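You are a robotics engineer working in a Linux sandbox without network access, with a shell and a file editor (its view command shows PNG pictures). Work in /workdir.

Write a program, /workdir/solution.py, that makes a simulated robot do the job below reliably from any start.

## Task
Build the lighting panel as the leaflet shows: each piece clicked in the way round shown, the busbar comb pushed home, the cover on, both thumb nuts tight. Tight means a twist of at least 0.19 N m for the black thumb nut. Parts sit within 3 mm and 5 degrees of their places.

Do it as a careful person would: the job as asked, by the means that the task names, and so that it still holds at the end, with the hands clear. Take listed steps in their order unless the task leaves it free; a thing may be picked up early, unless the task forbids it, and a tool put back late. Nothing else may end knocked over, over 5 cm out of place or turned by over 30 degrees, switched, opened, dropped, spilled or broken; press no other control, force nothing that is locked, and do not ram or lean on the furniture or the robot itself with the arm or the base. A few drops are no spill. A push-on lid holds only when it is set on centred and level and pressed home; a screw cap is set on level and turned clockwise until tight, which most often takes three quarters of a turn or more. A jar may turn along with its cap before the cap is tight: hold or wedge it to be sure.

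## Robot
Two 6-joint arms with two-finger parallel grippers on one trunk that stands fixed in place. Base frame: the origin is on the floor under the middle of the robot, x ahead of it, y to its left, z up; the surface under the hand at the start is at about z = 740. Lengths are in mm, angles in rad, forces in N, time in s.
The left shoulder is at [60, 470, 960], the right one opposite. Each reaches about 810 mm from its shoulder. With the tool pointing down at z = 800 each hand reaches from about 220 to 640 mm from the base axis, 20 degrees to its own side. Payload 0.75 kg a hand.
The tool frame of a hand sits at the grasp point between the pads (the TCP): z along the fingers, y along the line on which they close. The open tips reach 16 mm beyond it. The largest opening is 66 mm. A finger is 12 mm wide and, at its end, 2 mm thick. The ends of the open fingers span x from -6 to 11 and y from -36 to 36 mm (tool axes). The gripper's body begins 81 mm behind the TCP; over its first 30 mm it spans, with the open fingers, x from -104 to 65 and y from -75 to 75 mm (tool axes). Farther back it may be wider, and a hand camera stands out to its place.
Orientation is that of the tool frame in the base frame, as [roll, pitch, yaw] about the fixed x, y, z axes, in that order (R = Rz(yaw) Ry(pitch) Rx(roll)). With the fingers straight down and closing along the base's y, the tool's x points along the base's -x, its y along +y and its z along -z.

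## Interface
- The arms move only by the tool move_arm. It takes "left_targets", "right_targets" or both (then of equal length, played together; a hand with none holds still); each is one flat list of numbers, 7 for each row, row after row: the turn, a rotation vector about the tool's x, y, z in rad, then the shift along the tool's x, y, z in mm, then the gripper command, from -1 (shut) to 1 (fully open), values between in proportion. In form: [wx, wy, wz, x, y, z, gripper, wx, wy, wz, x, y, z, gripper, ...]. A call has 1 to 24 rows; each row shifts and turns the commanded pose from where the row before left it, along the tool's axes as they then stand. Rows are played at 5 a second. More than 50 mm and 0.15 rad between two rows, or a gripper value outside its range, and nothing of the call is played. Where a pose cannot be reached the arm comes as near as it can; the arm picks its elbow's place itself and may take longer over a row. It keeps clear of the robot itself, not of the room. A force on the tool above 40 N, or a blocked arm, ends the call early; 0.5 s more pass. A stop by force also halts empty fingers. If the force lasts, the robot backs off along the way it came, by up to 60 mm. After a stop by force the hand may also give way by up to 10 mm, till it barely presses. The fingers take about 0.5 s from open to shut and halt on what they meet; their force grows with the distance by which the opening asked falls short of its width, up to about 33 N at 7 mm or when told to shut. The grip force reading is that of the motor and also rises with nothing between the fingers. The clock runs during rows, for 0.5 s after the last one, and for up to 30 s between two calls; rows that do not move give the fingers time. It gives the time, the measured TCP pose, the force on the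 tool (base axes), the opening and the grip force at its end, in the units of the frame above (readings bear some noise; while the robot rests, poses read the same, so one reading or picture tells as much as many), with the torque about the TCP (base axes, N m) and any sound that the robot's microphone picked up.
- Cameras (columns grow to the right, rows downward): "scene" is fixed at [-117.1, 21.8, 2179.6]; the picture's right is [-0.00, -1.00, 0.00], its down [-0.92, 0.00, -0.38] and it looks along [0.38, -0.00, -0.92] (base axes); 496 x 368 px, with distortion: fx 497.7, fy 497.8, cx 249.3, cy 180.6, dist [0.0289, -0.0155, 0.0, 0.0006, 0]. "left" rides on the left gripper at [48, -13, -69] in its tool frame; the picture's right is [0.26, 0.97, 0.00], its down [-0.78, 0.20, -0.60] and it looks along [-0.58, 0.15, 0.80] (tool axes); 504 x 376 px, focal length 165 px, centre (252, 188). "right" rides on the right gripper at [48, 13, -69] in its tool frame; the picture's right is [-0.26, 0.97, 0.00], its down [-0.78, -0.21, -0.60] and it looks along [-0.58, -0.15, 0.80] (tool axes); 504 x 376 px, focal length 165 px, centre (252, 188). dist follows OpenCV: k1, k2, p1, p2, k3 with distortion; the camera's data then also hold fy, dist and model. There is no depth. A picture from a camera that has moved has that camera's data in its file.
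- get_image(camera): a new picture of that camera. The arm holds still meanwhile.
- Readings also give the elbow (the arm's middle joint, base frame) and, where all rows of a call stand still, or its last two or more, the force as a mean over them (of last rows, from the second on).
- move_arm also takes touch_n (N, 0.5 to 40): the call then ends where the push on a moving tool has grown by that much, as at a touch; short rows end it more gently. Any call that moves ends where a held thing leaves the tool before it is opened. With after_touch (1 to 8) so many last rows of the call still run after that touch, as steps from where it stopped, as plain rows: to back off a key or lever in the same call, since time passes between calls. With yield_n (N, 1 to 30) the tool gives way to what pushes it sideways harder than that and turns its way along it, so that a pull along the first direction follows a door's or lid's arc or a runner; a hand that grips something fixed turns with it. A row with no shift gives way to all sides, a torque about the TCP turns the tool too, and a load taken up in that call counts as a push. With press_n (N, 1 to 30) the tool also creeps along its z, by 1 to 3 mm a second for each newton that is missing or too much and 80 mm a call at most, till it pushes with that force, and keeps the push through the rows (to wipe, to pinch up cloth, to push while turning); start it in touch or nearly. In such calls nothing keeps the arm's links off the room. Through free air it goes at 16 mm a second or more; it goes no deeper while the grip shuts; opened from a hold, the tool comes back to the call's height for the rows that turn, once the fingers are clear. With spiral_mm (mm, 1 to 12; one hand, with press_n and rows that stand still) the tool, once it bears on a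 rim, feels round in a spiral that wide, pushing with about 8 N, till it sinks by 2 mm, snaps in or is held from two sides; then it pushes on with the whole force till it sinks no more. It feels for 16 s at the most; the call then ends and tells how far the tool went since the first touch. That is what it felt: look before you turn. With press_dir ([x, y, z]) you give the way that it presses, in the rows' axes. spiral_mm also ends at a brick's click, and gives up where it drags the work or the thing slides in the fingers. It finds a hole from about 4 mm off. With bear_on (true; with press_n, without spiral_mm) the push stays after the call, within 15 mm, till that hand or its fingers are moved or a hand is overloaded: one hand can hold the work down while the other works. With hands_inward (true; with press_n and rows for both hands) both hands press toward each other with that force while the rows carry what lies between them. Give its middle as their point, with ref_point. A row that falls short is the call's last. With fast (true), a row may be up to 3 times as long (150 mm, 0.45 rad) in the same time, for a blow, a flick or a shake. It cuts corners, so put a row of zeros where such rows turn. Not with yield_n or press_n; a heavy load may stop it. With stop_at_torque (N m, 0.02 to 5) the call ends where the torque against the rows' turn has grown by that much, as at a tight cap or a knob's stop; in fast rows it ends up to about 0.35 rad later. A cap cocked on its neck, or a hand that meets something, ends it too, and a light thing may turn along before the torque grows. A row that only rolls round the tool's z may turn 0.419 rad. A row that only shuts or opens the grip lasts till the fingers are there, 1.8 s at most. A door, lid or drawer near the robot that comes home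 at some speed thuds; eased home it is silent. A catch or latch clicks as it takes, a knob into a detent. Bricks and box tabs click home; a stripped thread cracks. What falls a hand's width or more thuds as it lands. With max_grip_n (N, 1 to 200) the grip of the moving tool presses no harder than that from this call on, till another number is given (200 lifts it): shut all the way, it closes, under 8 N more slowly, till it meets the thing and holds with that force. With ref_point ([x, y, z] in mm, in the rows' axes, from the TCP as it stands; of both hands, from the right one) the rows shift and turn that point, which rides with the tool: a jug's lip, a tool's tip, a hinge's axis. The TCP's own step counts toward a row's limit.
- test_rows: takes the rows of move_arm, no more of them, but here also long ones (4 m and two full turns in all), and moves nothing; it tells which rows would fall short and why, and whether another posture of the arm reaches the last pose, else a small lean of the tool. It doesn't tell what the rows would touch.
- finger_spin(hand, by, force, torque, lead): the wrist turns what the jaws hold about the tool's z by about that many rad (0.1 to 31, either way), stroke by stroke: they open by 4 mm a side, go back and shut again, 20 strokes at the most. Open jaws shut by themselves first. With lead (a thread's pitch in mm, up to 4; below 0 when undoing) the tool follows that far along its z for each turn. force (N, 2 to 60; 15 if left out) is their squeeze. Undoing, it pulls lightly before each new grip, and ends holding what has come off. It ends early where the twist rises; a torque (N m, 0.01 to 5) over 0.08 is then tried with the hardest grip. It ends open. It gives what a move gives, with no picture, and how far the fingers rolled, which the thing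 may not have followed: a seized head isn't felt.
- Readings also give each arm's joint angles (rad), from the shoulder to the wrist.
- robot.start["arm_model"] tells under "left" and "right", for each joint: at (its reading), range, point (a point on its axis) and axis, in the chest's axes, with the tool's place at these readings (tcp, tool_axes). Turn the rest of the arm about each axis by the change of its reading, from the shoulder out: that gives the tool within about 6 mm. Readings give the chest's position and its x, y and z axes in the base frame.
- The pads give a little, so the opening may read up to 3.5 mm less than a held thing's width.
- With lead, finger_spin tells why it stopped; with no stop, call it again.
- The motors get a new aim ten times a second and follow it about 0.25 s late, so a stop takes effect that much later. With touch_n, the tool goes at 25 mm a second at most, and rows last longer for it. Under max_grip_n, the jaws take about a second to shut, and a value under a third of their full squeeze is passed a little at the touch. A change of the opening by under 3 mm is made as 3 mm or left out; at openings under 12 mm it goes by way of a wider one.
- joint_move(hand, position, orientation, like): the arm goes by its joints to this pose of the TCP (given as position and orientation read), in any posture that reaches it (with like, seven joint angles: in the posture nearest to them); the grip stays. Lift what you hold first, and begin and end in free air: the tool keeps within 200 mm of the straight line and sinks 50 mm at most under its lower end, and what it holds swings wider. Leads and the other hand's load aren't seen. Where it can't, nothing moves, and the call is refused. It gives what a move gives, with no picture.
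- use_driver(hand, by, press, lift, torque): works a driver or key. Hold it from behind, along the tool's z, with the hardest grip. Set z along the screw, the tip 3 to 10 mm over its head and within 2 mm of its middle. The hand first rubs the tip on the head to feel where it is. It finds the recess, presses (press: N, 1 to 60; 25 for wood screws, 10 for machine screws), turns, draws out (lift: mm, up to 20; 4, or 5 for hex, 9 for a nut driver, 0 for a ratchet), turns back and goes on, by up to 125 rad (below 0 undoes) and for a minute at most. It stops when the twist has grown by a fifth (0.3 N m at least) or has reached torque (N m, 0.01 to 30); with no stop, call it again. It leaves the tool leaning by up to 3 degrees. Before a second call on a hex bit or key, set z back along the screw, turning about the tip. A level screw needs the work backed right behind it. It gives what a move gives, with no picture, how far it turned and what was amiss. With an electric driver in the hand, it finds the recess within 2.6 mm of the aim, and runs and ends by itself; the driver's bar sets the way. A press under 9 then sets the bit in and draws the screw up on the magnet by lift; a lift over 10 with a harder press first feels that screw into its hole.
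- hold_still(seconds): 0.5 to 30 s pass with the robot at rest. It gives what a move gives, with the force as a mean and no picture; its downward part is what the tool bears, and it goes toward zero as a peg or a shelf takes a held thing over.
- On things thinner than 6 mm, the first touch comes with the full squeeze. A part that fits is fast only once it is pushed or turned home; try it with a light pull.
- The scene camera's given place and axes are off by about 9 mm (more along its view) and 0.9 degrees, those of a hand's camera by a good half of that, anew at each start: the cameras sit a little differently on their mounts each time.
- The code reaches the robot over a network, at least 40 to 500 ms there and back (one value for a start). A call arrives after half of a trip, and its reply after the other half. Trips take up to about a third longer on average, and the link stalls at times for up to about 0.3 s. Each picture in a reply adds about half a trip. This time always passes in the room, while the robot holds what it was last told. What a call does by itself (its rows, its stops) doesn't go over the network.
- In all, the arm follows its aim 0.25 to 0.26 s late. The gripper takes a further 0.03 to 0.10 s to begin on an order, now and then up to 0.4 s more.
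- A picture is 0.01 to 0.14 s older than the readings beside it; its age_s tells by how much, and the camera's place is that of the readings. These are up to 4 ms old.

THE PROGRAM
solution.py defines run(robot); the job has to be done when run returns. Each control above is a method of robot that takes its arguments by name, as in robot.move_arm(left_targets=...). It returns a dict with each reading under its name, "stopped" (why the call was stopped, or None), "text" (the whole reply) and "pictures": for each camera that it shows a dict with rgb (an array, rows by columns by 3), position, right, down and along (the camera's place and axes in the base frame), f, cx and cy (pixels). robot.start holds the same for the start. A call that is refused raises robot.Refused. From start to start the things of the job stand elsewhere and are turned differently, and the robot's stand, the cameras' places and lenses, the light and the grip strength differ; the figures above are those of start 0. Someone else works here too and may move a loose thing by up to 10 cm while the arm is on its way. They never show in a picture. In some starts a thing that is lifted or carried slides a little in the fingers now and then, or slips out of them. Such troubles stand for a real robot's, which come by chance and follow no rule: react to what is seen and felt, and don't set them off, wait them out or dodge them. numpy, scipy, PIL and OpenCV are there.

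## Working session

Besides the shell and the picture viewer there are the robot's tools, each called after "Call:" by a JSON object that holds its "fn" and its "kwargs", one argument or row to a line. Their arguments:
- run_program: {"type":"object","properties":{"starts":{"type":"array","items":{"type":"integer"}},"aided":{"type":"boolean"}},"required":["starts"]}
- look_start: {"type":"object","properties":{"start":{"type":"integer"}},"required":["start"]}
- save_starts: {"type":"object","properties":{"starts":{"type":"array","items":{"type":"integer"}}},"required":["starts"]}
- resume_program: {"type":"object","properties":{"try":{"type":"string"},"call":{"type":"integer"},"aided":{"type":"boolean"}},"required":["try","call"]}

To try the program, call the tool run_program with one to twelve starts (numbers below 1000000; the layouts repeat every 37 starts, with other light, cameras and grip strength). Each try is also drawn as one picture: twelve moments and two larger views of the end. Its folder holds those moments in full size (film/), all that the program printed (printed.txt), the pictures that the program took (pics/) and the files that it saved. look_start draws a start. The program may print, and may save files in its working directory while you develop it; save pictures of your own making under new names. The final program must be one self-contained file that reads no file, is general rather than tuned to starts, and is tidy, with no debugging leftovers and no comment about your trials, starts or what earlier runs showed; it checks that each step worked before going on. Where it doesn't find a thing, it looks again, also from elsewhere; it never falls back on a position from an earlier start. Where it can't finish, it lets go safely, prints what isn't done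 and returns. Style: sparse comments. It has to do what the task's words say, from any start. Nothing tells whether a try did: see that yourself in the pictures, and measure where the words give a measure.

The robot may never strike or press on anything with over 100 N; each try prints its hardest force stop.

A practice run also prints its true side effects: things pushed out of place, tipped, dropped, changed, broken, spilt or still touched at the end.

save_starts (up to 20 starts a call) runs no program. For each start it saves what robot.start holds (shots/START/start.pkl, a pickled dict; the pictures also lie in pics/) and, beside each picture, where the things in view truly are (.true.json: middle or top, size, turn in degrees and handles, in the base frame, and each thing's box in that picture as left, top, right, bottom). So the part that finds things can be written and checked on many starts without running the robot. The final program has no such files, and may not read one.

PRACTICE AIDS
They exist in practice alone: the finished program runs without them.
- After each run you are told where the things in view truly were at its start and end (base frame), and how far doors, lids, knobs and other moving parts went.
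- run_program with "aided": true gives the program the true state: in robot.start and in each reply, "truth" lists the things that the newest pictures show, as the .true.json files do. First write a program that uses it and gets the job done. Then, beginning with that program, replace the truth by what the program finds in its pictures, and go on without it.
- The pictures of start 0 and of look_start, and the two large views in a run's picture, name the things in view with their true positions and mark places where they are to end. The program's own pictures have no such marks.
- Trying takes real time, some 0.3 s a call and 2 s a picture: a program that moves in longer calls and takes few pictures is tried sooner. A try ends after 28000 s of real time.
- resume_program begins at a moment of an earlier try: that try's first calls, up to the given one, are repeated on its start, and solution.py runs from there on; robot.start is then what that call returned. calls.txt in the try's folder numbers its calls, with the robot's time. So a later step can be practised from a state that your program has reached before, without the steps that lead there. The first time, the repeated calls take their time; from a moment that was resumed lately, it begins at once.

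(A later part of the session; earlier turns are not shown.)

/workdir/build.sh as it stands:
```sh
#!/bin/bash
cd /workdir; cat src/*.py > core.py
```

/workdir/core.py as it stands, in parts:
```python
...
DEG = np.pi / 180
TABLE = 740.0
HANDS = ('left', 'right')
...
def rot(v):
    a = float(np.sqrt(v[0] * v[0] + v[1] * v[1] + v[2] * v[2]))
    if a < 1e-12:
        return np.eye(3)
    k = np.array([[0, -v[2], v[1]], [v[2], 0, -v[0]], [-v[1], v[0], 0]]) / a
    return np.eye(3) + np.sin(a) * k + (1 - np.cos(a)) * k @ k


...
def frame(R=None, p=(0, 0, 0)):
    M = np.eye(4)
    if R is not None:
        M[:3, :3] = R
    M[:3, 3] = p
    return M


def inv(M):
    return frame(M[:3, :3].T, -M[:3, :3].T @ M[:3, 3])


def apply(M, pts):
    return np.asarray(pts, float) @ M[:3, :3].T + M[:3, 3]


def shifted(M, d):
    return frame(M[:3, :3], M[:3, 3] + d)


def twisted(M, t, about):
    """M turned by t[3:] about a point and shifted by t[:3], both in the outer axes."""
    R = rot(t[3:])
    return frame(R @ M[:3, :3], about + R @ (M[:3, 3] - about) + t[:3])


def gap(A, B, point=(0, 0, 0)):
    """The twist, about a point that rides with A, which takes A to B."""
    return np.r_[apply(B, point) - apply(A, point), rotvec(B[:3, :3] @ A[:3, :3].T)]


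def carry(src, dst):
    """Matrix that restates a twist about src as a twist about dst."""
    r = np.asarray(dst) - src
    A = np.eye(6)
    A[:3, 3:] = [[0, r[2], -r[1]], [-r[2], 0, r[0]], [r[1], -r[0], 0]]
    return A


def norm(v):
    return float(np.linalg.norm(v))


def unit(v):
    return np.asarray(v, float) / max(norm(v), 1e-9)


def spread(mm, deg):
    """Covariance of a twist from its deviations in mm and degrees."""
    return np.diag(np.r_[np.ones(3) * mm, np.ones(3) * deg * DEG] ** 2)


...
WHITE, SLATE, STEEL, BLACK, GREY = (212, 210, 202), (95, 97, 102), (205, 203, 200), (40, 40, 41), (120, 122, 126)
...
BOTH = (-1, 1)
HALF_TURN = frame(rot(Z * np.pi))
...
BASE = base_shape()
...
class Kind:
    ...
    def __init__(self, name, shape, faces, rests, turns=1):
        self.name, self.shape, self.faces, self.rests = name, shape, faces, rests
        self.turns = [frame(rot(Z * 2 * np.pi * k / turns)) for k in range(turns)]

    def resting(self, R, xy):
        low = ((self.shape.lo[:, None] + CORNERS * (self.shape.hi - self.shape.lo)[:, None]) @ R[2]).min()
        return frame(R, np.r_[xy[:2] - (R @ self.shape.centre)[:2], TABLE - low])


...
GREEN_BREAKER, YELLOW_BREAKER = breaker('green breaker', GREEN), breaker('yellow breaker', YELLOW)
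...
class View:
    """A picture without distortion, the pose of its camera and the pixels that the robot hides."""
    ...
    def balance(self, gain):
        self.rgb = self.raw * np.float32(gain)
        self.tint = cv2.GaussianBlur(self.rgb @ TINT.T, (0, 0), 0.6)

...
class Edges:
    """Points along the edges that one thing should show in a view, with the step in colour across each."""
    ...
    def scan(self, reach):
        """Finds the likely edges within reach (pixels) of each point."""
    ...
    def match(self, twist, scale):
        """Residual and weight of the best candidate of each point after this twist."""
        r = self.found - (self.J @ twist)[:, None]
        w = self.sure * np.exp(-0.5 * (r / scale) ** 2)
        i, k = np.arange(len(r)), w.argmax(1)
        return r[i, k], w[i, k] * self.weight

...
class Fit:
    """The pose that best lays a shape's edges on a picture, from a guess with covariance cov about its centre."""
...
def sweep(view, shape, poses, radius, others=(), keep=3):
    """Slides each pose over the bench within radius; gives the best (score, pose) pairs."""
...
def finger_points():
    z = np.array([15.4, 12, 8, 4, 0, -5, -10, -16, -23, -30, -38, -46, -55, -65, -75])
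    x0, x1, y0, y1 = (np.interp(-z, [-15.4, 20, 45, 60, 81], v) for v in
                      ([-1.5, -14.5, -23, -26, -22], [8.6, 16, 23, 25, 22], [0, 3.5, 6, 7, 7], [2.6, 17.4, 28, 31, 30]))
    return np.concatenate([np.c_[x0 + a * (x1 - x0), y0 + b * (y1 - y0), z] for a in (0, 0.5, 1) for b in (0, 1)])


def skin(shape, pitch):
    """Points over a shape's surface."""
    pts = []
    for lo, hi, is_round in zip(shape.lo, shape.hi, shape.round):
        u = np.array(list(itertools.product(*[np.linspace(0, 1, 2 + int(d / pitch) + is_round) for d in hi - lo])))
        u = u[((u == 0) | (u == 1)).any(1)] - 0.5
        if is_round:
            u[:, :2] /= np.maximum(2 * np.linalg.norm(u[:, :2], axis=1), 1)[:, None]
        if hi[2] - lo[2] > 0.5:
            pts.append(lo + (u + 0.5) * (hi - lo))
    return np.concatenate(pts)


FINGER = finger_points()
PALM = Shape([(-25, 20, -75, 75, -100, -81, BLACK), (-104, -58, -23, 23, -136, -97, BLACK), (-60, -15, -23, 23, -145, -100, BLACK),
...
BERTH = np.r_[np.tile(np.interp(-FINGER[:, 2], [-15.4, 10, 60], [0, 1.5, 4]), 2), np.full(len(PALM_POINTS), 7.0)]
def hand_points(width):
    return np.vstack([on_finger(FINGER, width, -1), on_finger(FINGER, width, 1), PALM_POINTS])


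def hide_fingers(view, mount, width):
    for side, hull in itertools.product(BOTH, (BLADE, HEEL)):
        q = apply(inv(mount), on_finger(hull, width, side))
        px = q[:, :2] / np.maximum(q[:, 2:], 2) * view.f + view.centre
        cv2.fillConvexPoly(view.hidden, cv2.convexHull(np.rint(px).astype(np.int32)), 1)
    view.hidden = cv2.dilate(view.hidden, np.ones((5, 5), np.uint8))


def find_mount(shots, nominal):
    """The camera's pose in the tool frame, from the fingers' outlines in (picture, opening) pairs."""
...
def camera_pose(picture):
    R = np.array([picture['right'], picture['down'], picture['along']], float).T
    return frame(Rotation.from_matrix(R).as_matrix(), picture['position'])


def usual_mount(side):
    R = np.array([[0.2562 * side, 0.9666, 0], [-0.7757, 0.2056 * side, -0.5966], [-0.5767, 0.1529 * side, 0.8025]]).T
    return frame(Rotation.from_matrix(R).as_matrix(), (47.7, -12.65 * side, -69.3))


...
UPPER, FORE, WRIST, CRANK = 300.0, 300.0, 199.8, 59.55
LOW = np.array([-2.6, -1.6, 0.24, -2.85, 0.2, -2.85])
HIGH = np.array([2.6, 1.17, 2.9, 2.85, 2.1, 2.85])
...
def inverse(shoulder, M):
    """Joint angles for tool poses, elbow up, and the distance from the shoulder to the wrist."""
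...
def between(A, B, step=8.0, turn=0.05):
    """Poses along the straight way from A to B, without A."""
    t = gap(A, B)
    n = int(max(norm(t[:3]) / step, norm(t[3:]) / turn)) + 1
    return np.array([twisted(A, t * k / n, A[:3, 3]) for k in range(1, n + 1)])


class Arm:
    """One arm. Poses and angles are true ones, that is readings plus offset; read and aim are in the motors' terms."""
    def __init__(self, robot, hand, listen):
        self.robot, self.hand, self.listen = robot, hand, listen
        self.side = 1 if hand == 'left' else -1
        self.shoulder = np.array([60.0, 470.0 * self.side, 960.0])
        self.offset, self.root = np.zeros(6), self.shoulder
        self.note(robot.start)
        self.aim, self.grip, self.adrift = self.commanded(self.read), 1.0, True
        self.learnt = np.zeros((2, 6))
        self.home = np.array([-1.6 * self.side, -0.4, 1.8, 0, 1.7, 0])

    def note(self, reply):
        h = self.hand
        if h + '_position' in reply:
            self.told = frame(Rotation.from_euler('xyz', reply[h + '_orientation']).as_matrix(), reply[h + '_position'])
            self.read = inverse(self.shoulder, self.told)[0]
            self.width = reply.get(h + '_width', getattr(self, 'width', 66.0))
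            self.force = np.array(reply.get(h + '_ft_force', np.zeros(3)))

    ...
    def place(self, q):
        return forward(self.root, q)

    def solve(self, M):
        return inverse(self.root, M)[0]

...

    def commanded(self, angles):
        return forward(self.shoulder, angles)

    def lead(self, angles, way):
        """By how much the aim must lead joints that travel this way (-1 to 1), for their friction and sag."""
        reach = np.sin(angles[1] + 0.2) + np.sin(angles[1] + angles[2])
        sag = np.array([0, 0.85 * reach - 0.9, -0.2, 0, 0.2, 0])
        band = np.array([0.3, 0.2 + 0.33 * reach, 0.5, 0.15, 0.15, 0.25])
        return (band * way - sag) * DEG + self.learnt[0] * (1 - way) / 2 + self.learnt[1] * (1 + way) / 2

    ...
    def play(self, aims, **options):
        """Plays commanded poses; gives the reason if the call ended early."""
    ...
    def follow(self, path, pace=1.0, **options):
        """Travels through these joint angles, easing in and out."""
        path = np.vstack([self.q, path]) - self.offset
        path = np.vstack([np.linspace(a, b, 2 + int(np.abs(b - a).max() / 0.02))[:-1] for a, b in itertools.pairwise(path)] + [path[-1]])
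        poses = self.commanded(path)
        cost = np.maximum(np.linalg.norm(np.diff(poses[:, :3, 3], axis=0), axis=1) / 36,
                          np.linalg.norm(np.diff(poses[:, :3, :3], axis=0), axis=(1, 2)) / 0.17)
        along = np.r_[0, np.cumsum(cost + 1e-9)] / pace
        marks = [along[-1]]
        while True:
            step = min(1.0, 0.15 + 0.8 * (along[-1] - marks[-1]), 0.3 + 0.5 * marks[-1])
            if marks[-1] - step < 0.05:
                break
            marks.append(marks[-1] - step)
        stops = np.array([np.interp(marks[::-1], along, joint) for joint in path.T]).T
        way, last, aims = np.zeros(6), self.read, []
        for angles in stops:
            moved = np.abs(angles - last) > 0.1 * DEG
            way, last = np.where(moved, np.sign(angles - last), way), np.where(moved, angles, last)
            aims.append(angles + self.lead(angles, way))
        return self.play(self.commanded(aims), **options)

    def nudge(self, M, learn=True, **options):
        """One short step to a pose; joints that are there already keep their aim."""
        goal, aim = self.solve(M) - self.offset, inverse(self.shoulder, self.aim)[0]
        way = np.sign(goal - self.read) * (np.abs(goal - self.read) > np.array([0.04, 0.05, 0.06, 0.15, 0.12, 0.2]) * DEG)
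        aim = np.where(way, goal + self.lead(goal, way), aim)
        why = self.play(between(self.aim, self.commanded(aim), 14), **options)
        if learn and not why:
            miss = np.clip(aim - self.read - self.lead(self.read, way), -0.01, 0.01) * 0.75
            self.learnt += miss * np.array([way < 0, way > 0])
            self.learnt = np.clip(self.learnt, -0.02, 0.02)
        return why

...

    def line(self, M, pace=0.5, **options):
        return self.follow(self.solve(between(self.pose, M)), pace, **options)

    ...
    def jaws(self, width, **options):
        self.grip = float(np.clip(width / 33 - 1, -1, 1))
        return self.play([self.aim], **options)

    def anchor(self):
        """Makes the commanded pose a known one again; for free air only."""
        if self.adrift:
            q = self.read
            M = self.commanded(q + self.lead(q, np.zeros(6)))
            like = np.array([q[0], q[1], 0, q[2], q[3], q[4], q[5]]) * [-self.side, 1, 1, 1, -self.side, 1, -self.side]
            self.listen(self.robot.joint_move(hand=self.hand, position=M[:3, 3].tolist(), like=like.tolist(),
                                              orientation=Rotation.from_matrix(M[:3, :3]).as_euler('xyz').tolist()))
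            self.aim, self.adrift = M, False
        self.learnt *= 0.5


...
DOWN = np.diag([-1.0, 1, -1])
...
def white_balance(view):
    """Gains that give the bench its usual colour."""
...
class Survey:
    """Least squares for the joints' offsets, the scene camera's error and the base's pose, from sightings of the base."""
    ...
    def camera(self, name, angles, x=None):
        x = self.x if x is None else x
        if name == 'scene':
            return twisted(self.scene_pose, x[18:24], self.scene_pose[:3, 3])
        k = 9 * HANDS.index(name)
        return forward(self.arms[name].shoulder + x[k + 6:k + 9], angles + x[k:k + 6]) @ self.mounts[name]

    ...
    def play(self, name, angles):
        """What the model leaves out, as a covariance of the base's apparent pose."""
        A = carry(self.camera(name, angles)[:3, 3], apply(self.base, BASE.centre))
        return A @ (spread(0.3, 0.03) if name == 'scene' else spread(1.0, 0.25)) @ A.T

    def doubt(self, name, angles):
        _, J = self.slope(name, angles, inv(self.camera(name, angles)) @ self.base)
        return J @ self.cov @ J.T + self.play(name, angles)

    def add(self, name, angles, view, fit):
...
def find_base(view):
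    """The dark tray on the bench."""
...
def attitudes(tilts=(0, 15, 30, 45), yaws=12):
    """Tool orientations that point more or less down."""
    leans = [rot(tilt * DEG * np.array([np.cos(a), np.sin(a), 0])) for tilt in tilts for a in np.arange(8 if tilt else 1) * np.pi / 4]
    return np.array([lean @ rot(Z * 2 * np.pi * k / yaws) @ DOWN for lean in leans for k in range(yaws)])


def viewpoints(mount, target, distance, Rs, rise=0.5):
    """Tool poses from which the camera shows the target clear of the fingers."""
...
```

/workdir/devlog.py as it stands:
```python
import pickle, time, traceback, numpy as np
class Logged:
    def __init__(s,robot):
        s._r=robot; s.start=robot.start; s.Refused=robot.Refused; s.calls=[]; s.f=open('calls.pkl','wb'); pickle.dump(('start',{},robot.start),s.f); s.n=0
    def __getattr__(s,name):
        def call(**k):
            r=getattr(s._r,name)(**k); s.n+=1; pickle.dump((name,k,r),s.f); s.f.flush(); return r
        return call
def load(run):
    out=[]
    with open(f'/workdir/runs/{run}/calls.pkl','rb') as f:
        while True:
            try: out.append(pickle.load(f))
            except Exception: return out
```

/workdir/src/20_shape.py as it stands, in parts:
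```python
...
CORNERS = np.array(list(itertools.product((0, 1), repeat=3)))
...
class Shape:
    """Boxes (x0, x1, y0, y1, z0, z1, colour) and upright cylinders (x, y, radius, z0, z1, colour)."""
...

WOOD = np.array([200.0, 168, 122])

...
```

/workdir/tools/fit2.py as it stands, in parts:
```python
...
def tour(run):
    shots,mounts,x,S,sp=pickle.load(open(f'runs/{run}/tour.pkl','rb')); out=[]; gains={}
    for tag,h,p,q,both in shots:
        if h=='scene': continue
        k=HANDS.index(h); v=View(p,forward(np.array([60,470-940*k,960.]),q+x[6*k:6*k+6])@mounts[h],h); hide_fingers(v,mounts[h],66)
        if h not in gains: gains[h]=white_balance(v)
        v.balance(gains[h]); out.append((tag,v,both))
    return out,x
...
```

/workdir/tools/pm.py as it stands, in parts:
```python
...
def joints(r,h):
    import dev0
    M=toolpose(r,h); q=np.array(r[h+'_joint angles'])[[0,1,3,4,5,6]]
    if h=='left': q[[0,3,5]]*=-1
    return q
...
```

View /workdir/start0/pics/000_scene.png

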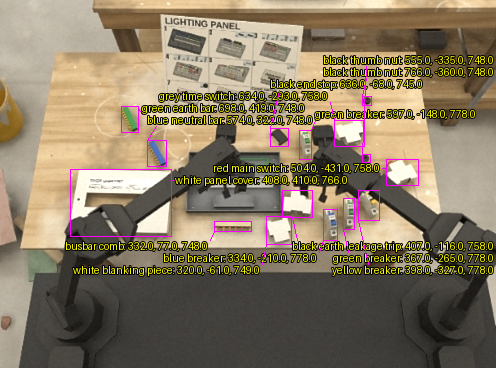

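```bash
cd /workdir && ls runs && python3 -c "
from devlog import *
import glob,os
seen=set()
for r in sorted(glob.glob('runs/*/calls.pkl')):
    for n,k,rep in load(r.split('/')[1]):
        s=rep.get('stopped')
        key=(n,str(s)[:30],tuple(sorted(x for x in k if 'targets' not in x)))
        if key not in seen:
            seen.add(key); print(r.split('/')[1],key,s); print('   ',[l for l in rep['text'].split('\n') if not l.startswith(('left_','right_','chest','time_s'))][:6])
print(list(rep.keys()))
"; python3 -c "
import json
d=json.load(open('/workdir/shots/0/pics/000_scene.true.json')); d=d['things'] if isinstance(d,dict) else d
for t in d: print(t)
"
```

```text
002_start1
004_start0
005_start0
006_start0
006_start1
006_start2
006_start3
007_start0
007_start3
008_start0
009_start0
010_start0
010_start29
011_start29
010_start0 ('start', 'None', ()) None
    []
010_start0 ('joint_move', 'None', ('hand', 'like', 'orientation', 'position')) None
    []
010_start0 ('move_arm', 'None', ()) None
    ["left joints allow a turn about the tool's z of: [2.967, -2.967]"]
010_start0 ('get_image', 'None', ('camera',)) None
    ['taken']
011_start29 ('move_arm', 'None', ('touch_n',)) None
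    ["right joints allow a turn about the tool's z of: [2.618, -3.491]"]
['stopped', 'text', 'time_s', 'left_position', 'left_orientation', 'left_ft_force', 'left_torque', 'left_width', 'left_gripper_force', 'left_joint angles', 'left_elbow', 'right_position', 'right_orientation', 'right_ft_force', 'right_torque', 'right_width', 'right_gripper_force', 'right_joint angles', 'right_elbow', "right joints allow a turn about the tool's z of", 'chest position', 'chest axes', 'truth', 'pictures']
{'name': 'busbar comb', 'centre': [332.0, 77.0, 748.0], 'size': [107.0, 26.0, 17.0], 'yaw': 89.0, 'tilt': 0, 'foot_top_z': [740.0, 757.0], 'box': [214, 221, 251, 231]}
{'name': 'white panel cover', 'centre': [408.0, 410.0, 766.0], 'size': [286.0, 196.0, 52.0], 'yaw': -91.0, 'tilt': 0, 'foot_top_z': [740.0, 792.0], 'box': [70, 169, 171, 236]}
{'name': 'blue neutral bar', 'centre': [574.0, 322.0, 748.0], 'size': [90.0, 16.0, 26.0], 'yaw': -150.0, 'tilt': 90, 'foot_top_z': [740.0, 756.0], 'box': [147, 140, 166, 166]}
{'name': 'green earth bar', 'centre': [698.0, 419.0, 748.0], 'size': [90.0, 16.0, 26.0], 'yaw': -154.0, 'tilt': 90, 'foot_top_z': [740.0, 756.0], 'box': [121, 106, 138, 132]}
{'name': 'red main switch', 'centre': [504.0, -431.0, 758.0], 'size': [36.0, 82.0, 77.0], 'yaw': 16.0, 'tilt': 90, 'foot_top_z': [740.0, 776.0], 'box': [386, 159, 418, 185]}
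{'name': 'black earth leakage trip', 'centre': [407.0, -116.0, 758.0], 'size': [36.0, 82.0, 77.0], 'yaw': -13.0, 'tilt': 90, 'foot_top_z': [740.0, 776.0], 'box': [282, 190, 312, 217]}
{'name': 'green breaker', 'centre': [367.0, -265.0, 778.0], 'size': [18.0, 82.0, 77.0], 'yaw': -91.0, 'tilt': 0, 'foot_top_z': [740.0, 817.0], 'box': [343, 198, 354, 229]}
{'name': 'green breaker', 'centre': [597.0, -148.0, 778.0], 'size': [18.0, 82.0, 77.0], 'yaw': -80.0, 'tilt': 0, 'foot_top_z': [740.0, 817.0], 'box': [299, 130, 311, 159]}
{'name': 'yellow breaker', 'centre': [398.0, -327.0, 778.0], 'size': [18.0, 82.0, 77.0], 'yaw': -68.0, 'tilt': 0, 'foot_top_z': [740.0, 817.0], 'box': [358, 190, 379, 220]}
{'name': 'blue breaker', 'centre': [334.0, -210.0, 778.0], 'size': [18.0, 82.0, 77.0], 'yaw': -81.0, 'tilt': 0, 'foot_top_z': [740.0, 817.0], 'box': [323, 209, 337, 240]}
{'name': 'blue breaker', 'centre': [521.0, -268.0, 778.0], 'size': [18.0, 82.0, 77.0], 'yaw': -107.0, 'tilt': 0, 'foot_top_z': [740.0, 817.0]}
{'name': 'grey time switch', 'centre': [634.0, -293.0, 758.0], 'size': [36.0, 82.0, 73.0], 'yaw': -170.0, 'tilt': 90, 'foot_top_z': [740.0, 776.0], 'box': [334, 120, 364, 146]}
{'name': 'white blanking piece', 'centre': [320.0, -61.0, 749.0], 'size': [18.0, 64.0, 68.0], 'yaw': -166.0, 'tilt': 90, 'foot_top_z': [740.0, 758.0], 'box': [266, 216, 291, 244]}
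{'name': 'black end stop', 'centre': [636.0, -68.0, 745.0], 'size': [10.0, 52.0, 36.0], 'yaw': -52.0, 'tilt': 90, 'foot_top_z': [740.0, 750.0], 'box': [270, 128, 288, 146]}
{'name': 'black thumb nut', 'centre': [766.0, -360.0, 748.0], 'size': [26.0, 26.0, 17.0], 'yaw': 75.0, 'tilt': 0, 'foot_top_z': [740.0, 757.0], 'box': [362, 96, 371, 105]}
{'name': 'black thumb nut', 'centre': [555.0, -335.0, 748.0], 'size': [26.0, 26.0, 17.0], 'yaw': 175.0, 'tilt': 0, 'foot_top_z': [740.0, 757.0], 'box': [362, 154, 370, 162]}
```

```bash
cd /workdir && cat tools/pm.py | sed -n '/^def draw/,$p'; cat tools/mont.py tools/up.py tools/plot.py; ls v | head -50
```

```text
def draw(view,es,s=2,box=None):
    im=cv2.resize(np.clip(view.rgb,0,255).astype(np.uint8)[:,:,::-1],None,fx=s,fy=s,interpolation=cv2.INTER_CUBIC)
    c,_=cv2.findContours(cv2.resize(view.hidden,im.shape[1::-1],interpolation=0),0,1); cv2.drawContours(im,c,-1,(255,128,0),1)
    for e in es:
        if not len(e.px): continue
        e.scan(3); r,w=e.match(np.zeros(6),0.9)
        for p,k in zip(e.px,w/e.weight): cv2.circle(im,tuple(np.rint((p+.5)*s-.5).astype(int).tolist()),0 if s<3 else 1,(0,255,0) if k>0.3 else (0,0,255),-1)
    if box is not None: im=im[int(box[1]*s):int(box[3]*s),int(box[0]*s):int(box[2]*s)]
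    return im
def tile(ims,cols,fn):
    ims=list(ims)
    while len(ims)%cols: ims.append(ims[0]*0)
    cv2.imwrite(fn,np.vstack([np.hstack(ims[k:k+cols]) for k in range(0,len(ims),cols)]))
def ba(n,items,fixed=(),iters=5,verbose=True,sig=2.0,**kw):
    """items: [view,pose,cov,others]; refines P[n] and the poses"""
    keys=[k for k in P[n] if k not in fixed]; p0=dict(P[n])
    for it in range(iters):
        sh=make(n,**kw); shs=[make(n,dict(P[n],**{k:P[n][k]+1e-3}),**kw) for k in keys]
        H=np.eye(len(keys))/sig**2; b=-np.array([P[n][k]-p0[k] for k in keys])/sig**2; sc=max(0.7,2.0*0.6**it); shares=[]
        for itx in items:
            v,pose,cov,oth=itx; f=Fit(v,sh,pose,cov,oth); itx[1]=pose=f.pose; e=Edges(v,sh,pose,oth)
            if f.share<0.2: shares.append(0); continue
            e.scan(5); r,w=e.match(np.zeros(6),sc); eye=apply(inv(pose),v.pose[:3,3]); L0=sh.segments(eye)
            Jp=[]
            for s2 in shs:
                d=(s2.segments(eye)-L0)[e.line]*1e3; d=d[:,0]+e.along[:,None]*(d[:,1]-d[:,0]); Jp.append(((d@pose[:3,:3].T)*e.J[:,:3]).sum(1))
            Jp=np.array(Jp).T; w=w/(2*sc*sc); A=np.linalg.inv(e.J.T@(e.J*w[:,None])+np.linalg.inv(cov+spread(.02,.02))); B=Jp.T@(e.J*w[:,None])
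            H+=Jp.T@(Jp*w[:,None])-B@A@B.T; b+=Jp.T@(w*r)-B@A@(e.J.T@(w*r)); shares.append(round(float(f.share),2))
        d=np.linalg.solve(H,b)
        for k,x in zip(keys,d): P[n][k]+=x
    sd=np.sqrt(np.diag(np.linalg.inv(H)))
    if verbose: print(n,shares); print('  ',' '.join(f'{k}={P[n][k]:.1f}'+(f'(~{s:.1f})' if s>.35 else '') for k,s in zip(keys,sd)))
SH={'left':np.array([60,470,960.]),'right':np.array([60,-470,960.])}
def fk(h,q):
    R=rot(Z*q[0])@rot(Y*q[1]); p=SH[h]+R@[59.55,0,300]; R=R@rot(Y*q[2]); p=p+R[:,2]*300
    R=R@rot(Z*q[3])@rot(Y*q[4])@rot(Z*q[5]); return frame(R,p+199.8*R[:,2])
def joints(r,h):
    import dev0
    M=toolpose(r,h); q=np.array(r[h+'_joint angles'])[[0,1,3,4,5,6]]
    if h=='left': q[[0,3,5]]*=-1
    return q
def resting(shape,R,xy):
    c=shape.bounds[0]+CORNERS*(shape.bounds[1]-shape.bounds[0]); z=(c@R.T)[:,2].min(); m=R@shape.centre
    return frame(R,[xy[0]-m[0],xy[1]-m[1],TABLE-z])
import sys,pickle,cv2,numpy as np
# mont.py run out cols scale idx...   (log.pkl of dev0)
L=pickle.load(open(sys.argv[1]+'/log.pkl','rb')); cols=int(sys.argv[3]); s=float(sys.argv[4])
ims=[]
for i in map(int,sys.argv[5:]):
    t,c,r,_=L[i]; im=r['pictures'][c]['rgb'][:,:,::-1]
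    im=cv2.resize(im,None,fx=s,fy=s,interpolation=cv2.INTER_CUBIC)
    if os.environ.get('R') if (os:=__import__('os')) else 0: im=im[::-1,::-1].copy()
    cv2.putText(im,f'{i} {t}',(5,20),0,0.7,(0,255,255),2); ims.append(im)
while len(ims)%cols: ims.append(ims[0]*0)
cv2.imwrite(sys.argv[2],np.vstack([np.hstack(ims[k:k+cols]) for k in range(0,len(ims),cols)]))
import sys,cv2
# up.py in out scale [x0 y0 x1 y1] [rot180]
a=sys.argv
im=cv2.imread(a[1]); s=float(a[3])
if len(a)>=8:
    x0,y0,x1,y1=map(int,a[4:8]); im=im[y0:y1,x0:x1]
if a[-1]=='r': im=im[::-1,::-1]
cv2.imwrite(a[2],cv2.resize(im,None,fx=s,fy=s,interpolation=cv2.INTER_CUBIC))
import numpy as np, cv2
COL=[(200,60,0),(0,0,220),(0,150,0),(150,0,150),(0,140,200),(0,0,0)]
def plot(series,w=500,h=170,title='',line=True):
    im=np.full((h,w,3),255,np.uint8)
    series=[(np.arange(len(s)),np.asarray(s,float)) if not isinstance(s,tuple) else (np.asarray(s[0],float),np.asarray(s[1],float)) for s in series]
    xs=np.concatenate([s[0] for s in series]); ys=np.concatenate([s[1] for s in series])
    x0,x1,y0,y1=xs.min(),xs.max()+1e-9,ys.min(),ys.max()+1e-9
    X=lambda x:(40+(x-x0)/(x1-x0)*(w-48)).astype(int); Y=lambda y:(h-14-(y-y0)/(y1-y0)*(h-24)).astype(int)
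    if y0<0<y1: cv2.line(im,(40,int(Y(np.array(0.)))),(w,int(Y(np.array(0.)))),(200,200,200))
    if x0<0<x1: cv2.line(im,(int(X(np.array(0.))),0),(int(X(np.array(0.))),h),(200,200,200))
    for (x,y),c in zip(series,COL*3):
        p=np.c_[X(x),Y(y)]
        if line: cv2.polylines(im,[p.astype(np.int32)],False,c)
        for q in p: cv2.circle(im,tuple(q.tolist()),1 if line else 2,c,-1)
    for t,p in((f'{y1:.2f}',(0,12)),(f'{y0:.2f}',(0,h-14)),(f'{x0:.1f}',(40,h-2)),(f'{x1:.1f}',(w-45,h-2)),(title,(60,12))): cv2.putText(im,t,p,0,0.38,(0,0,0))
    cv2.rectangle(im,(0,0),(w-1,h-1),(220,220,220)); return im
def grid(ims,cols,fn='/workdir/v/a.png'):
    ims=list(ims)
    while len(ims)%cols: ims.append(ims[0]*0+255)
    cv2.imwrite(fn,np.vstack([np.hstack(ims[k:k+cols]) for k in range(0,len(ims),cols)]))
a.png
b.png
m0.png
m1.png
m2.png
```

```bash
cd /workdir && grep -rhi "stop\|touch" runs/00[6-9]*/printed.txt runs/011*/printed.txt 2>/dev/null | cut -c1-260 | sort | uniq | head -12; grep -h -i "touch\|force" runs/00[6-9]*/calls.txt | cut -c1-200 | head -5; python3 -c "
from devlog import *
for n,k,rep in load('011_start29'):
    if 'touch_n' in k: print(rep['text'][:300]); break
"; python3 - <<'E'
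import pickle,cv2,numpy as np
shots=pickle.load(open('/workdir/runs/010_start0/tour.pkl','rb'))[0]
idx=[i for i,s in enumerate(shots) if s[0]=='base']
ims=[cv2.resize(shots[i][2]['rgb'][::-1,::-1,::-1].copy(),None,fx=1.4,fy=1.4,interpolation=cv2.INTER_CUBIC) for i in (idx[3],idx[8],idx[25],idx[30])]
cv2.imwrite('/workdir/v/a.png',np.vstack([np.hstack(ims[:2]),np.hstack(ims[2:])]))
E
```

```text
dn [300.4, -520.0, 765.9] [0.6, -0.1, 1.0] None 640.4 ['stops so far: 1, the hardest at 40 N']
dn3 [302.4, -512.6, 755.8] [-1.5, 1.0, 1.1] stopped in row 1 (right hand): the force on the tool passed its limit at 40 N (the readings are from after the stop); the commanded pose is now the measured one 629.5 ['stops so far: 1, the hardest at 40 N', 'stopped
dn3 [302.7, -513.0, 755.4] [-3.5, 1.7, 16.3] None 630.3 ['stops so far: 1, the hardest at 40 N']
press [300.5, -519.9, 755.8] [0.3, 1.0, 9.0] None 642.6 ['stops so far: 1, the hardest at 40 N']
press30 [300.5, -519.8, 755.9] [-2.3, 1.5, 3.7] stopped in row 4 (right hand): the force on the tool passed its limit at 40 N (the readings are from after the stop); the commanded pose is now the measured one 645.0 ['stops so far: 2, the hardest at 40 N', 'sto
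t1touch    sd diff [0.4  0.27 0.32 0.   0.04 0.01] ac1 [ 0.   -0.02 -0.26 -0.08 -0.17 -0.05]
touch [302.4, -513.9, 756.0] [-0.7, 0.8, 1.0] stopped in row 6 (right hand): the force on the tool changed by as much as was asked; the commanded pose now lies on the row's line, as far along as the tool got 625.7 ["stopped in row 6 (right hand): the force on 
up3 [300.4, -514.0, 772.7] [1.6, 0.5, -4.0] None 636.9 ['stops so far: 1, the hardest at 40 N']
up3 [300.5, -513.4, 769.6] [2.1, 0.5, -2.5] None 636.1 ['stops so far: 1, the hardest at 40 N']
up3 [300.8, -513.6, 764.0] [2.1, 0.8, -4.1] None 634.4 ['stops so far: 1, the hardest at 40 N']
up3 [301.0, -512.9, 761.1] [0.8, 0.5, -3.1] None 633.6 ['stops so far: 1, the hardest at 40 N']
up3 [301.2, -512.9, 757.8] [2.7, -1.0, -4.8] None 632.8 ['stops so far: 1, the hardest at 40 N']
time_s: 282.7
left_position: [51.5, 229.0, 1103.7]
left_orientation: [-3.14, 0.025, 1.536]
left_ft_force: [-0.4, -0.7, 0.4]
left_torque: [0.03, -0.02, 0.01]
left_width: 66.0
left_gripper_force: 0.0
left_joint angles: [1.606, -0.394, 0.0, 1.819, 0.002, 1.693, -0.002]
left_elbow: [62.1, 529.9, 1260.1]
```

View /workdir/v/a.png

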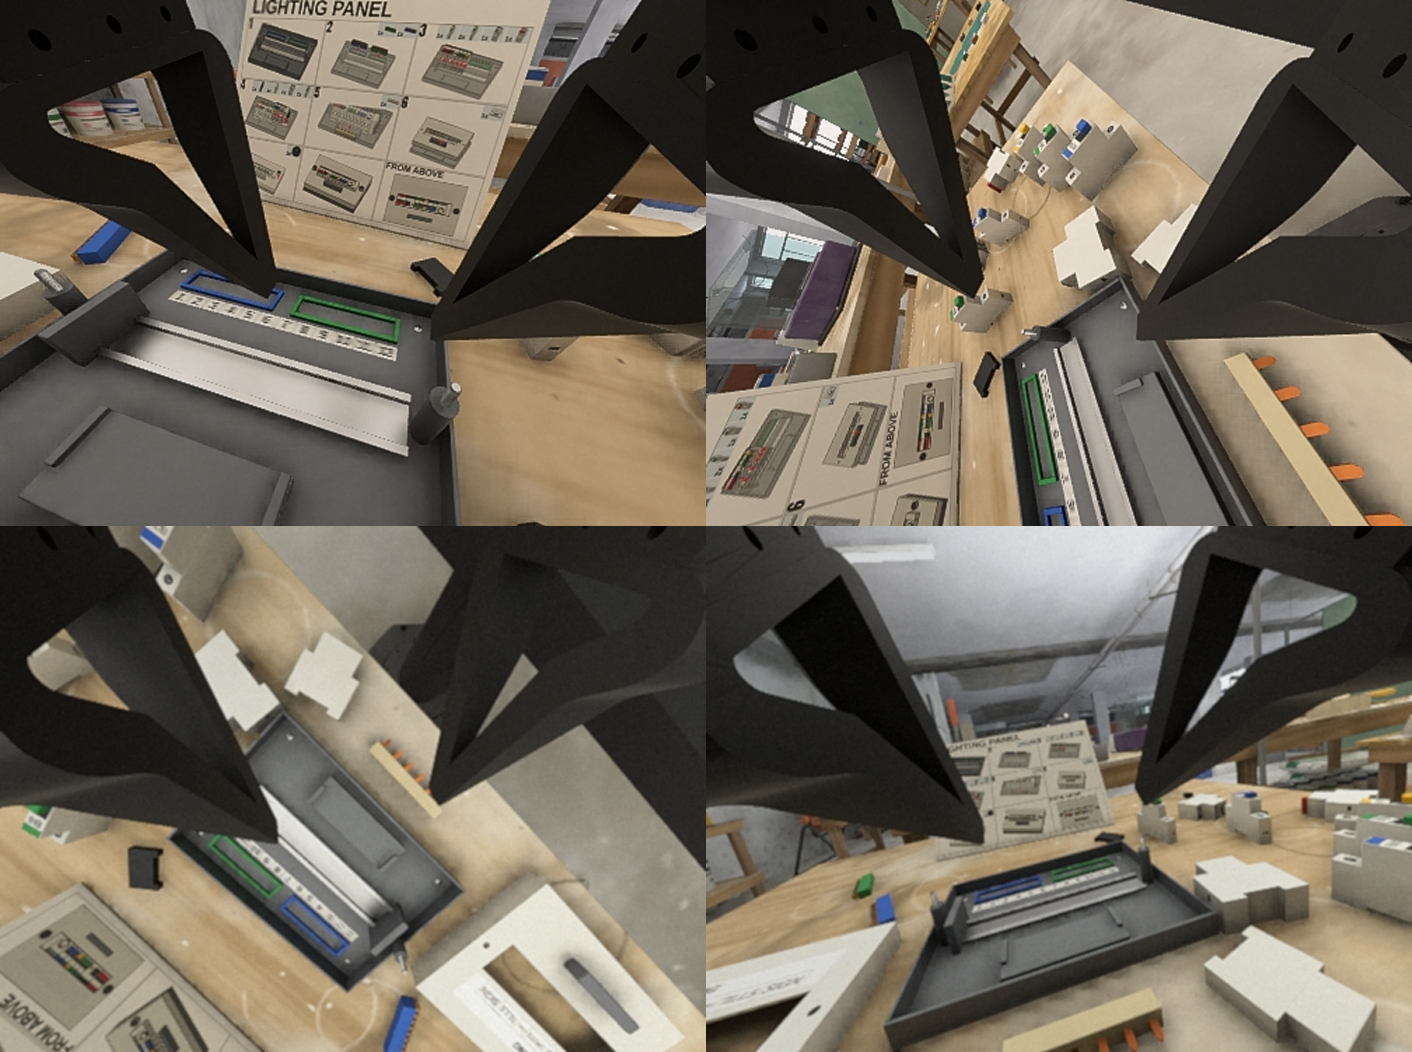

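```bash
cd /workdir && python3 - <<'E'
import re
s=open('src/50_arm.py').read()
a=s.index("    def nudge("); b=s.index("    def line(")
s=s[:a]+'''    def nudge(self, goal, point, **options):
        """One plain shift that takes a point of the tool to the goal, allowing for the play of the joints."""
        before, aim = self.read, self.aim
        low, high = self.lead(before, -np.ones(6)), self.lead(before, np.ones(6))
        for _ in range(90):
            angles = inverse(self.shoulder, aim)[0]
            miss = goal - apply(self.place(np.clip(before, angles - high, angles - low) + self.offset), point)
            if norm(miss) < 0.15:
                break
            aim = shifted(aim, unit(miss) * max(0.2, 0.5 * norm(miss)))
        why = self.play(between(self.aim, aim, 12), **options)
        if not why:
            lag = inverse(self.shoulder, self.aim)[0] - self.read
            moved = self.read - before
            for k, (edge, way) in enumerate(zip((low, high), BOTH)):
                known = (moved * way > 0.02 * DEG) | ((lag - edge) * way > 0)
                self.learnt[k] += 0.8 * known * np.clip(lag - edge, -0.01, 0.01)
        return why

    def settle(self, M, point=(0, 0, 0), within=(1.0, 1.0, 1.0), tries=5, **options):
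        """Steps until a point that rides with the tool is in place."""
        goal = apply(M, point)
        for _ in range(tries):
            if norm((goal - apply(self.pose, point)) / within) < 1 or self.nudge(goal, point, **options):
                break
        return norm((goal - apply(self.pose, point)) / within) < 1

'''+s[b:]
s=s.replace("""        self.learnt = np.zeros((2, 6))
""","""        self.learnt = np.zeros((2, 6))
        self.load = self.hold = None
""")
s=s.replace("""        path = np.vstack([self.q, path]) - self.offset
""","""        self.learnt *= np.exp(-np.abs(path[-1] - self.q).max() * 2)
        path = np.vstack([self.q, path]) - self.offset
""").replace("        self.learnt *= 0.5\n","")
open('src/50_arm.py','w').write(s)
E
cat > src/70_bench.py <<'E'
# ---------------------------------------------------------------- what is on the bench

class Trouble(Exception):
    """A step did not work out."""


class Thing:
    def __init__(self, kind, pose):
        self.kind, self.shape, self.pose = kind, kind.shape, pose

    @property
    def middle(self):
        return apply(self.pose, self.shape.centre)


def back(M, distance):
    return shifted(M, -distance * M[:3, 2])


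def spanned(M, pts):
    """Points that ride with each of a stack of poses."""
    return pts @ np.swapaxes(M[..., :3, :3], -1, -2) + M[..., None, :3, 3]


def clearance(pts, berth, things, table=True):
    """For each row of points, the least room left to the things and the bench, up to 20 mm."""
    room = np.minimum(pts[..., 2] - TABLE if table else np.full(pts.shape[:-1], 99.0), 20 + berth)
    lo, hi = pts.min((0, 1)) - 20, pts.max((0, 1)) + 20
    for shape, pose in things:
        box = apply(pose, shape.bounds[0] + CORNERS * (shape.bounds[1] - shape.bounds[0]))
        if (box.min(0) < hi).all() and (box.max(0) > lo).all():
            local = (pts - pose[:3, 3]) @ pose[:3, :3]
            near = ((local > shape.bounds[0] - 15) & (local < shape.bounds[1] + 15)).all(-1)
            if near.any():
                room[near] = np.minimum(room[near], shape.distance(local[near]))
    return (room - berth).min(-1)


class Bench:
    """The arms, the cameras and all that is known of the things."""

    def __init__(self, robot):
        self.robot = robot
        self.arms = {hand: Arm(robot, hand, self.listen) for hand in HANDS}
        self.mounts = {hand: find_mount([(robot.start['pictures'][hand], arm.width)], usual_mount(arm.side))[0]
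                       for hand, arm in self.arms.items()}
        self.gains, self.heard = {}, ''
        self.survey, self.panel, self.loose, self.fixed = None, BASE, [], []

    def listen(self, reply):
        self.heard += reply['text']
        for arm in self.arms.values():
            arm.note(reply)
            if arm.load:
                arm.load.pose = arm.pose @ arm.hold

    def scenery(self, *skip):
        return [(self.panel, self.survey.base), *self.fixed, *[(t.shape, t.pose) for t in self.loose if t not in skip]]

    def picture(self, name):
        picture = self.robot.get_image(camera=name)['pictures'][name]
        arm = self.arms.get(name)
        view = View(picture, self.survey.camera(name, arm and arm.read) if self.survey else camera_pose(picture), name)
        if arm:
            hide_fingers(view, self.mounts[name], arm.width)
        if self.gains.get(name) is None:
            self.gains[name] = white_balance(view)
        if self.gains[name] is not None:
            view.balance(self.gains[name])
        return view

    def room(self, arm, M, width=None, skip=(), load=True):
        """Room that the hand, and what it holds, has at these poses."""
        things = self.scenery(arm.load, *skip)
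        room = clearance(spanned(M, hand_points(arm.width if width is None else width)), BERTH, things)
        if arm.load and load:
            room = np.minimum(room, clearance(spanned(M @ arm.hold, arm.load.kind.skin), 0.0, things))
        return room

    def travel(self, arm, goal):
        """Goes to these joint angles, by a higher way where that is needed."""
        arm.anchor()
        ends = arm.place(np.array([arm.q, goal]))
        least = self.room(arm, ends) - 1
        ways = []
        for rise in (0, 40, 80, 130, 200):
            way = [arm.q, arm.raised(arm.q, rise), arm.raised(goal, rise), goal]
            path = np.vstack([np.linspace(a, b, 2 + int(np.abs(b - a).max() / 0.04)) for a, b in itertools.pairwise(way)])
            M = arm.place(path)
            need = np.min([np.linalg.norm(M[:, :3, 3] - end[:3, 3], axis=1) * 0.1 + r for end, r in zip(ends, least)], axis=0)
            ways.append(((self.room(arm, M) - np.minimum(need, 12)).min(), way[1:]))
            if ways[-1][0] >= 0:
                break
        spare, way = max(ways, key=lambda w: w[0])
        if spare < -10:
            raise Trouble('no free way for the %s arm' % arm.hand)
        why = arm.follow(way)
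        if why:
            raise Trouble('the %s arm was stopped on its way' % arm.hand)

    def park(self, *arms):
        for arm in arms or self.arms.values():
            if np.abs(arm.q - arm.home).max() > 0.05:
                self.travel(arm, arm.home)

    def go_and_look(self, arm, target, distance, rank=0):
        """Takes a picture of a place from a free pose near the one that the arm is in."""
        M = viewpoints(self.mounts[arm.hand], target, distance, attitudes())
        M = M[arm.room(M) > 3]
        q = arm.solve(M)
        cost = np.abs(q - arm.q) @ [1, 1, 1, 0.4, 0.4, 0.3] + 2 * (1 + M[:, 2, 2])
        free = [k for k in np.argsort(cost)[rank * 7:][:60] if self.room(arm, M[k:k + 1])[0] > 15][:1]
        if not free:
            return None
        self.travel(arm, q[free[0]])
        return self.picture(arm.hand)

    def calibrate(self):
        for arm in self.arms.values():
            arm.anchor()
            arm.follow([arm.home])
        view = self.picture('scene')
        fit = find_base(view)
        self.survey = Survey(self.arms, self.mounts, view.pose, fit.pose)
        self.survey.add('scene', None, view, fit)
        for arm in self.arms.values():
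            for k, (distance, rank) in enumerate(((330, 0), (300, 4), (240, 8), (260, 12), (220, 2))):
                view = self.go_and_look(arm, apply(self.survey.base, Z * 10), distance, rank)
                if view:
                    self.sight_base(arm, view, wide=k < 2)
            self.park(arm)

    def sight_base(self, arm, view, wide=False):
        base, cov = self.survey.base, self.survey.doubt(arm.hand, arm.read)
        others = self.scenery()[1:]
        fits = [Fit(view, self.panel, base, cov, others)]
        if wide:
            turned = [twisted(base, np.r_[0, 0, 0, Z * a * DEG], base[:3, 3]) for a in range(-9, 10, 3)]
            fits += [Fit(view, self.panel, guess, cov + spread(4, 1.5), others) for _, guess in sweep(view, self.panel, turned, 45)]
        fit = max(fits, key=lambda f: f.support)
        if fit.share > 0.3:
            self.survey.add(arm.hand, arm.read, view, fit)
        return fit

    def sight_load(self, arm, view, cov):
        """Measures how the thing sits in the fingers; cov is in the tool's axes."""
        thing, tool = arm.load, arm.pose
        A = carry(tool[:3, 3], thing.middle) @ np.kron(np.eye(2), tool[:3, :3])
        fit = Fit(view, thing.shape, thing.pose, A @ cov @ A.T, self.scenery(thing))
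        thing.pose, arm.hold = fit.pose, inv(tool) @ fit.pose
        return fit


E
python3 - <<'E'
s=open('/workdir/src/50_arm.py').read()
s=s.replace('''    def commanded(self''','''    def raised(self, q, rise):
        """These joint angles with the wrist lifted, drawn in where the reach ends."""
        if not rise:
            return q
        M = shifted(self.place(q), Z * rise)
        wrist = M[:3, 3] - WRIST * M[:3, 2] - self.root
        level = min(norm(wrist[:2]), np.sqrt(max(598 ** 2 - wrist[2] ** 2, 0)))
        M[:2, 3] += unit(wrist[:2]) * level - wrist[:2]
        lifted = self.solve(M)
        return np.clip(lifted if np.abs(lifted - q).max() < 1 else np.r_[lifted[:3], q[3:]], LOW + self.offset, HIGH + self.offset)

    def commanded(self''')
open('/workdir/src/50_arm.py','w').write(s)
s=open('/workdir/src/45_hand.py').read()
a=s.index('def skin('); b=s.index('FINGER = finger_points()')
sk=s[a:b]; s=s[:a]+s[b:]; open('/workdir/src/45_hand.py','w').write(s)
s=open('/workdir/src/20_shape.py').read(); s=s.replace("WOOD = np",sk+"WOOD = np"); open('/workdir/src/20_shape.py','w').write(s)
s=open('/workdir/src/30_parts.py').read()
s=s.replace("""        self.turns = [frame""","""        self.skin = skin(shape, max(12, shape.radius / 7))
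        self.turns = [frame""")
open('/workdir/src/30_parts.py','w').write(s)
E
cat > devlog.py <<'E'
import pickle, time, traceback, os, numpy as np, cv2
import core
np.set_printoptions(precision=2,suppress=True,linewidth=170)
class Logged:
    def __init__(s,robot):
        s._r=robot; s.start=robot.start; s.Refused=robot.Refused; s.f=open('calls.pkl','wb'); pickle.dump(('start',{},robot.start),s.f); s.n=0; s.last=robot.start
    def __getattr__(s,name):
        if name.startswith('__'): raise AttributeError(name)
        def call(**k):
            r=getattr(s._r,name)(**k); s.n+=1; s.last=r; pickle.dump((name,k,r),s.f); s.f.flush(); return r
        return call
    def __reduce__(s): return (type(None),())
def load(run):
    out=[]
    with open(f'/workdir/runs/{run}/calls.pkl','rb') as f:
        while True:
            try: out.append(pickle.load(f))
            except Exception: return out
KINDS={k.name:k for k,_ in core.STEPS}
class P(pickle.Pickler):
    def persistent_id(s,o):
        if isinstance(o,Logged): return ('robot',)
        if isinstance(o,core.Kind): return ('kind',o.name)
        if isinstance(o,core.Shape):
            for k in KINDS.values():
                if k.shape is o: return ('shape',k.name)
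def save(b,tag=''):
    with open(f'state_{b.robot.n:04d}{tag}.pkl','wb') as f: P(f).dump(b)
def restore(run,n,robot=None):
    import glob
    class U(pickle.Unpickler):
        def persistent_load(s,i): return robot if i[0]=='robot' else KINDS[i[1]] if i[0]=='kind' else KINDS[i[1]].shape
    b=U(open(glob.glob(f'/workdir/runs/{run}/state_{n:04d}*.pkl')[0],'rb')).load()
    if robot is not None: robot.n=n
    return b
def truth(r):
    t=r.get('truth',[]); return t['things'] if isinstance(t,dict) else t
def sounds(r):
    return [l for l in r['text'].split('\n') if not l.startswith(('left','right','chest','time_s','truth'))]
def draw(view,things,s=2,flip=True):
    im=cv2.resize(np.clip(view.rgb,0,255).astype(np.uint8)[:,:,::-1],None,fx=s,fy=s,interpolation=cv2.INTER_CUBIC)
    for i,(sh,pose) in enumerate(things):
        e=core.Edges(view,sh,pose,things[:i]+things[i+1:])
        if not len(e.px): continue
        e.scan(3); r,w=e.match(np.zeros(6),0.9)
        for p,k in zip(e.px,w/e.weight): cv2.circle(im,tuple(np.rint((p+.5)*s-.5).astype(int).tolist()),0 if s<2 else 1,(0,255,0) if k>0.3 else (0,0,255),-1)
    return im[::-1,::-1].copy() if flip and view.hand!='scene' else im
def tile(ims,cols,fn='/workdir/v/a.png'):
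    ims=list(ims); h=max(i.shape[0] for i in ims); w=max(i.shape[1] for i in ims)
    ims=[np.pad(i,((0,h-i.shape[0]),(0,w-i.shape[1]),(0,0))) for i in ims]
    while len(ims)%cols: ims.append(ims[0]*0)
    cv2.imwrite(fn,np.vstack([np.hstack(ims[k:k+cols]) for k in range(0,len(ims),cols)]))
E
./build.sh
cat > solution.py <<'E'
import sys; sys.path.insert(0,'/workdir')
from core import *
from devlog import *
def run(robot):
    robot=Logged(robot); b=Bench(robot)
    b.fixed=[(Shape([(-212,212,0,5,0,300,WHITE)]),frame(rot(Z*-96*DEG)@rot(X*-0.5),(745,90,740)))]
    b.calibrate(); S=b.survey
    print(S.x[:6]/DEG,S.x[9:15]/DEG,S.x[24:],len(S.sightings))
    b.picture('scene'); T=truth(robot.last)
    for t in T:
        if t['name'] in KINDS and t['tilt']==0:
            k=KINDS[t['name']]; b.loose.append(Thing(k,k.resting(rot(Z*t['yaw']*DEG),np.array(t['centre']))))
    save(b)
    arm=b.arms['right']; th=[t for t in b.loose if t.kind is GREEN_BREAKER and t.pose[0,3]<400][0]
    G=frame(DOWN,(3,0,62))
    Gs=[G,HALF_TURN@G]; G=min(Gs,key=lambda G:abs(arm.solve(S.base@frame(p=(45,0,5))@G)[5]))
    b.travel(arm,arm.solve(back(th.pose@G,60)))
    v=b.picture('right'); f=Fit(v,th.shape,th.pose,spread((8,8,1.5),(.4,.4,3)),b.scenery(th)); print('fit',f.share,f.twist); th.pose=f.pose
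    ims=[draw(v,b.scenery())]
    M=th.pose@G
    arm.line(back(M,25)); print(gap(arm.pose,back(M,25)))
    for k in range(4): arm.nudge(back(M,25)[:3,3],(0,0,0)); t=gap(arm.pose,back(M,25)); print(t[:3],t[3:]/DEG)
    v=b.picture('right'); f=Fit(v,th.shape,th.pose,spread((2,2,1.5),(.4,.4,1)),b.scenery(th)); print('fit',f.share,f.twist); th.pose=f.pose; ims.append(draw(v,b.scenery()))
    M=th.pose@G
    for k in range(3): arm.nudge(M[:3,3],(0,0,0)); t=gap(arm.pose,M); print(t[:3],t[3:]/DEG)
    arm.jaws(0); print(arm.width,robot.last['right_gripper_force'],sounds(robot.last))
    arm.load,arm.hold=th,inv(arm.pose)@th.pose; h0=arm.hold
    arm.line(shifted(arm.pose,Z*60))
    v=b.picture('right'); f=b.sight_load(arm,v,spread((1.5,2,1.5),(1,3,1.5))); print('held',f.share,gap(h0,arm.hold)); ims.append(draw(v,b.scenery()))
    seat=S.base@frame(p=(45,0,5.1))
    b.travel(arm,arm.solve(shifted(seat@inv(arm.hold),Z*25)))
    v=b.picture('right'); h0=arm.hold; f=b.sight_load(arm,v,spread(1,1)); print('held',f.share,gap(h0,arm.hold))
    f=Fit(v,b.panel,S.base,spread(2,.4),b.scenery()[1:]); print('base',f.share,f.twist); ims.append(draw(v,b.scenery()))
    b.local=f.pose; save(b); print('call',robot.n)
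    tile(ims,2)
E
```

```text
(no output)
```

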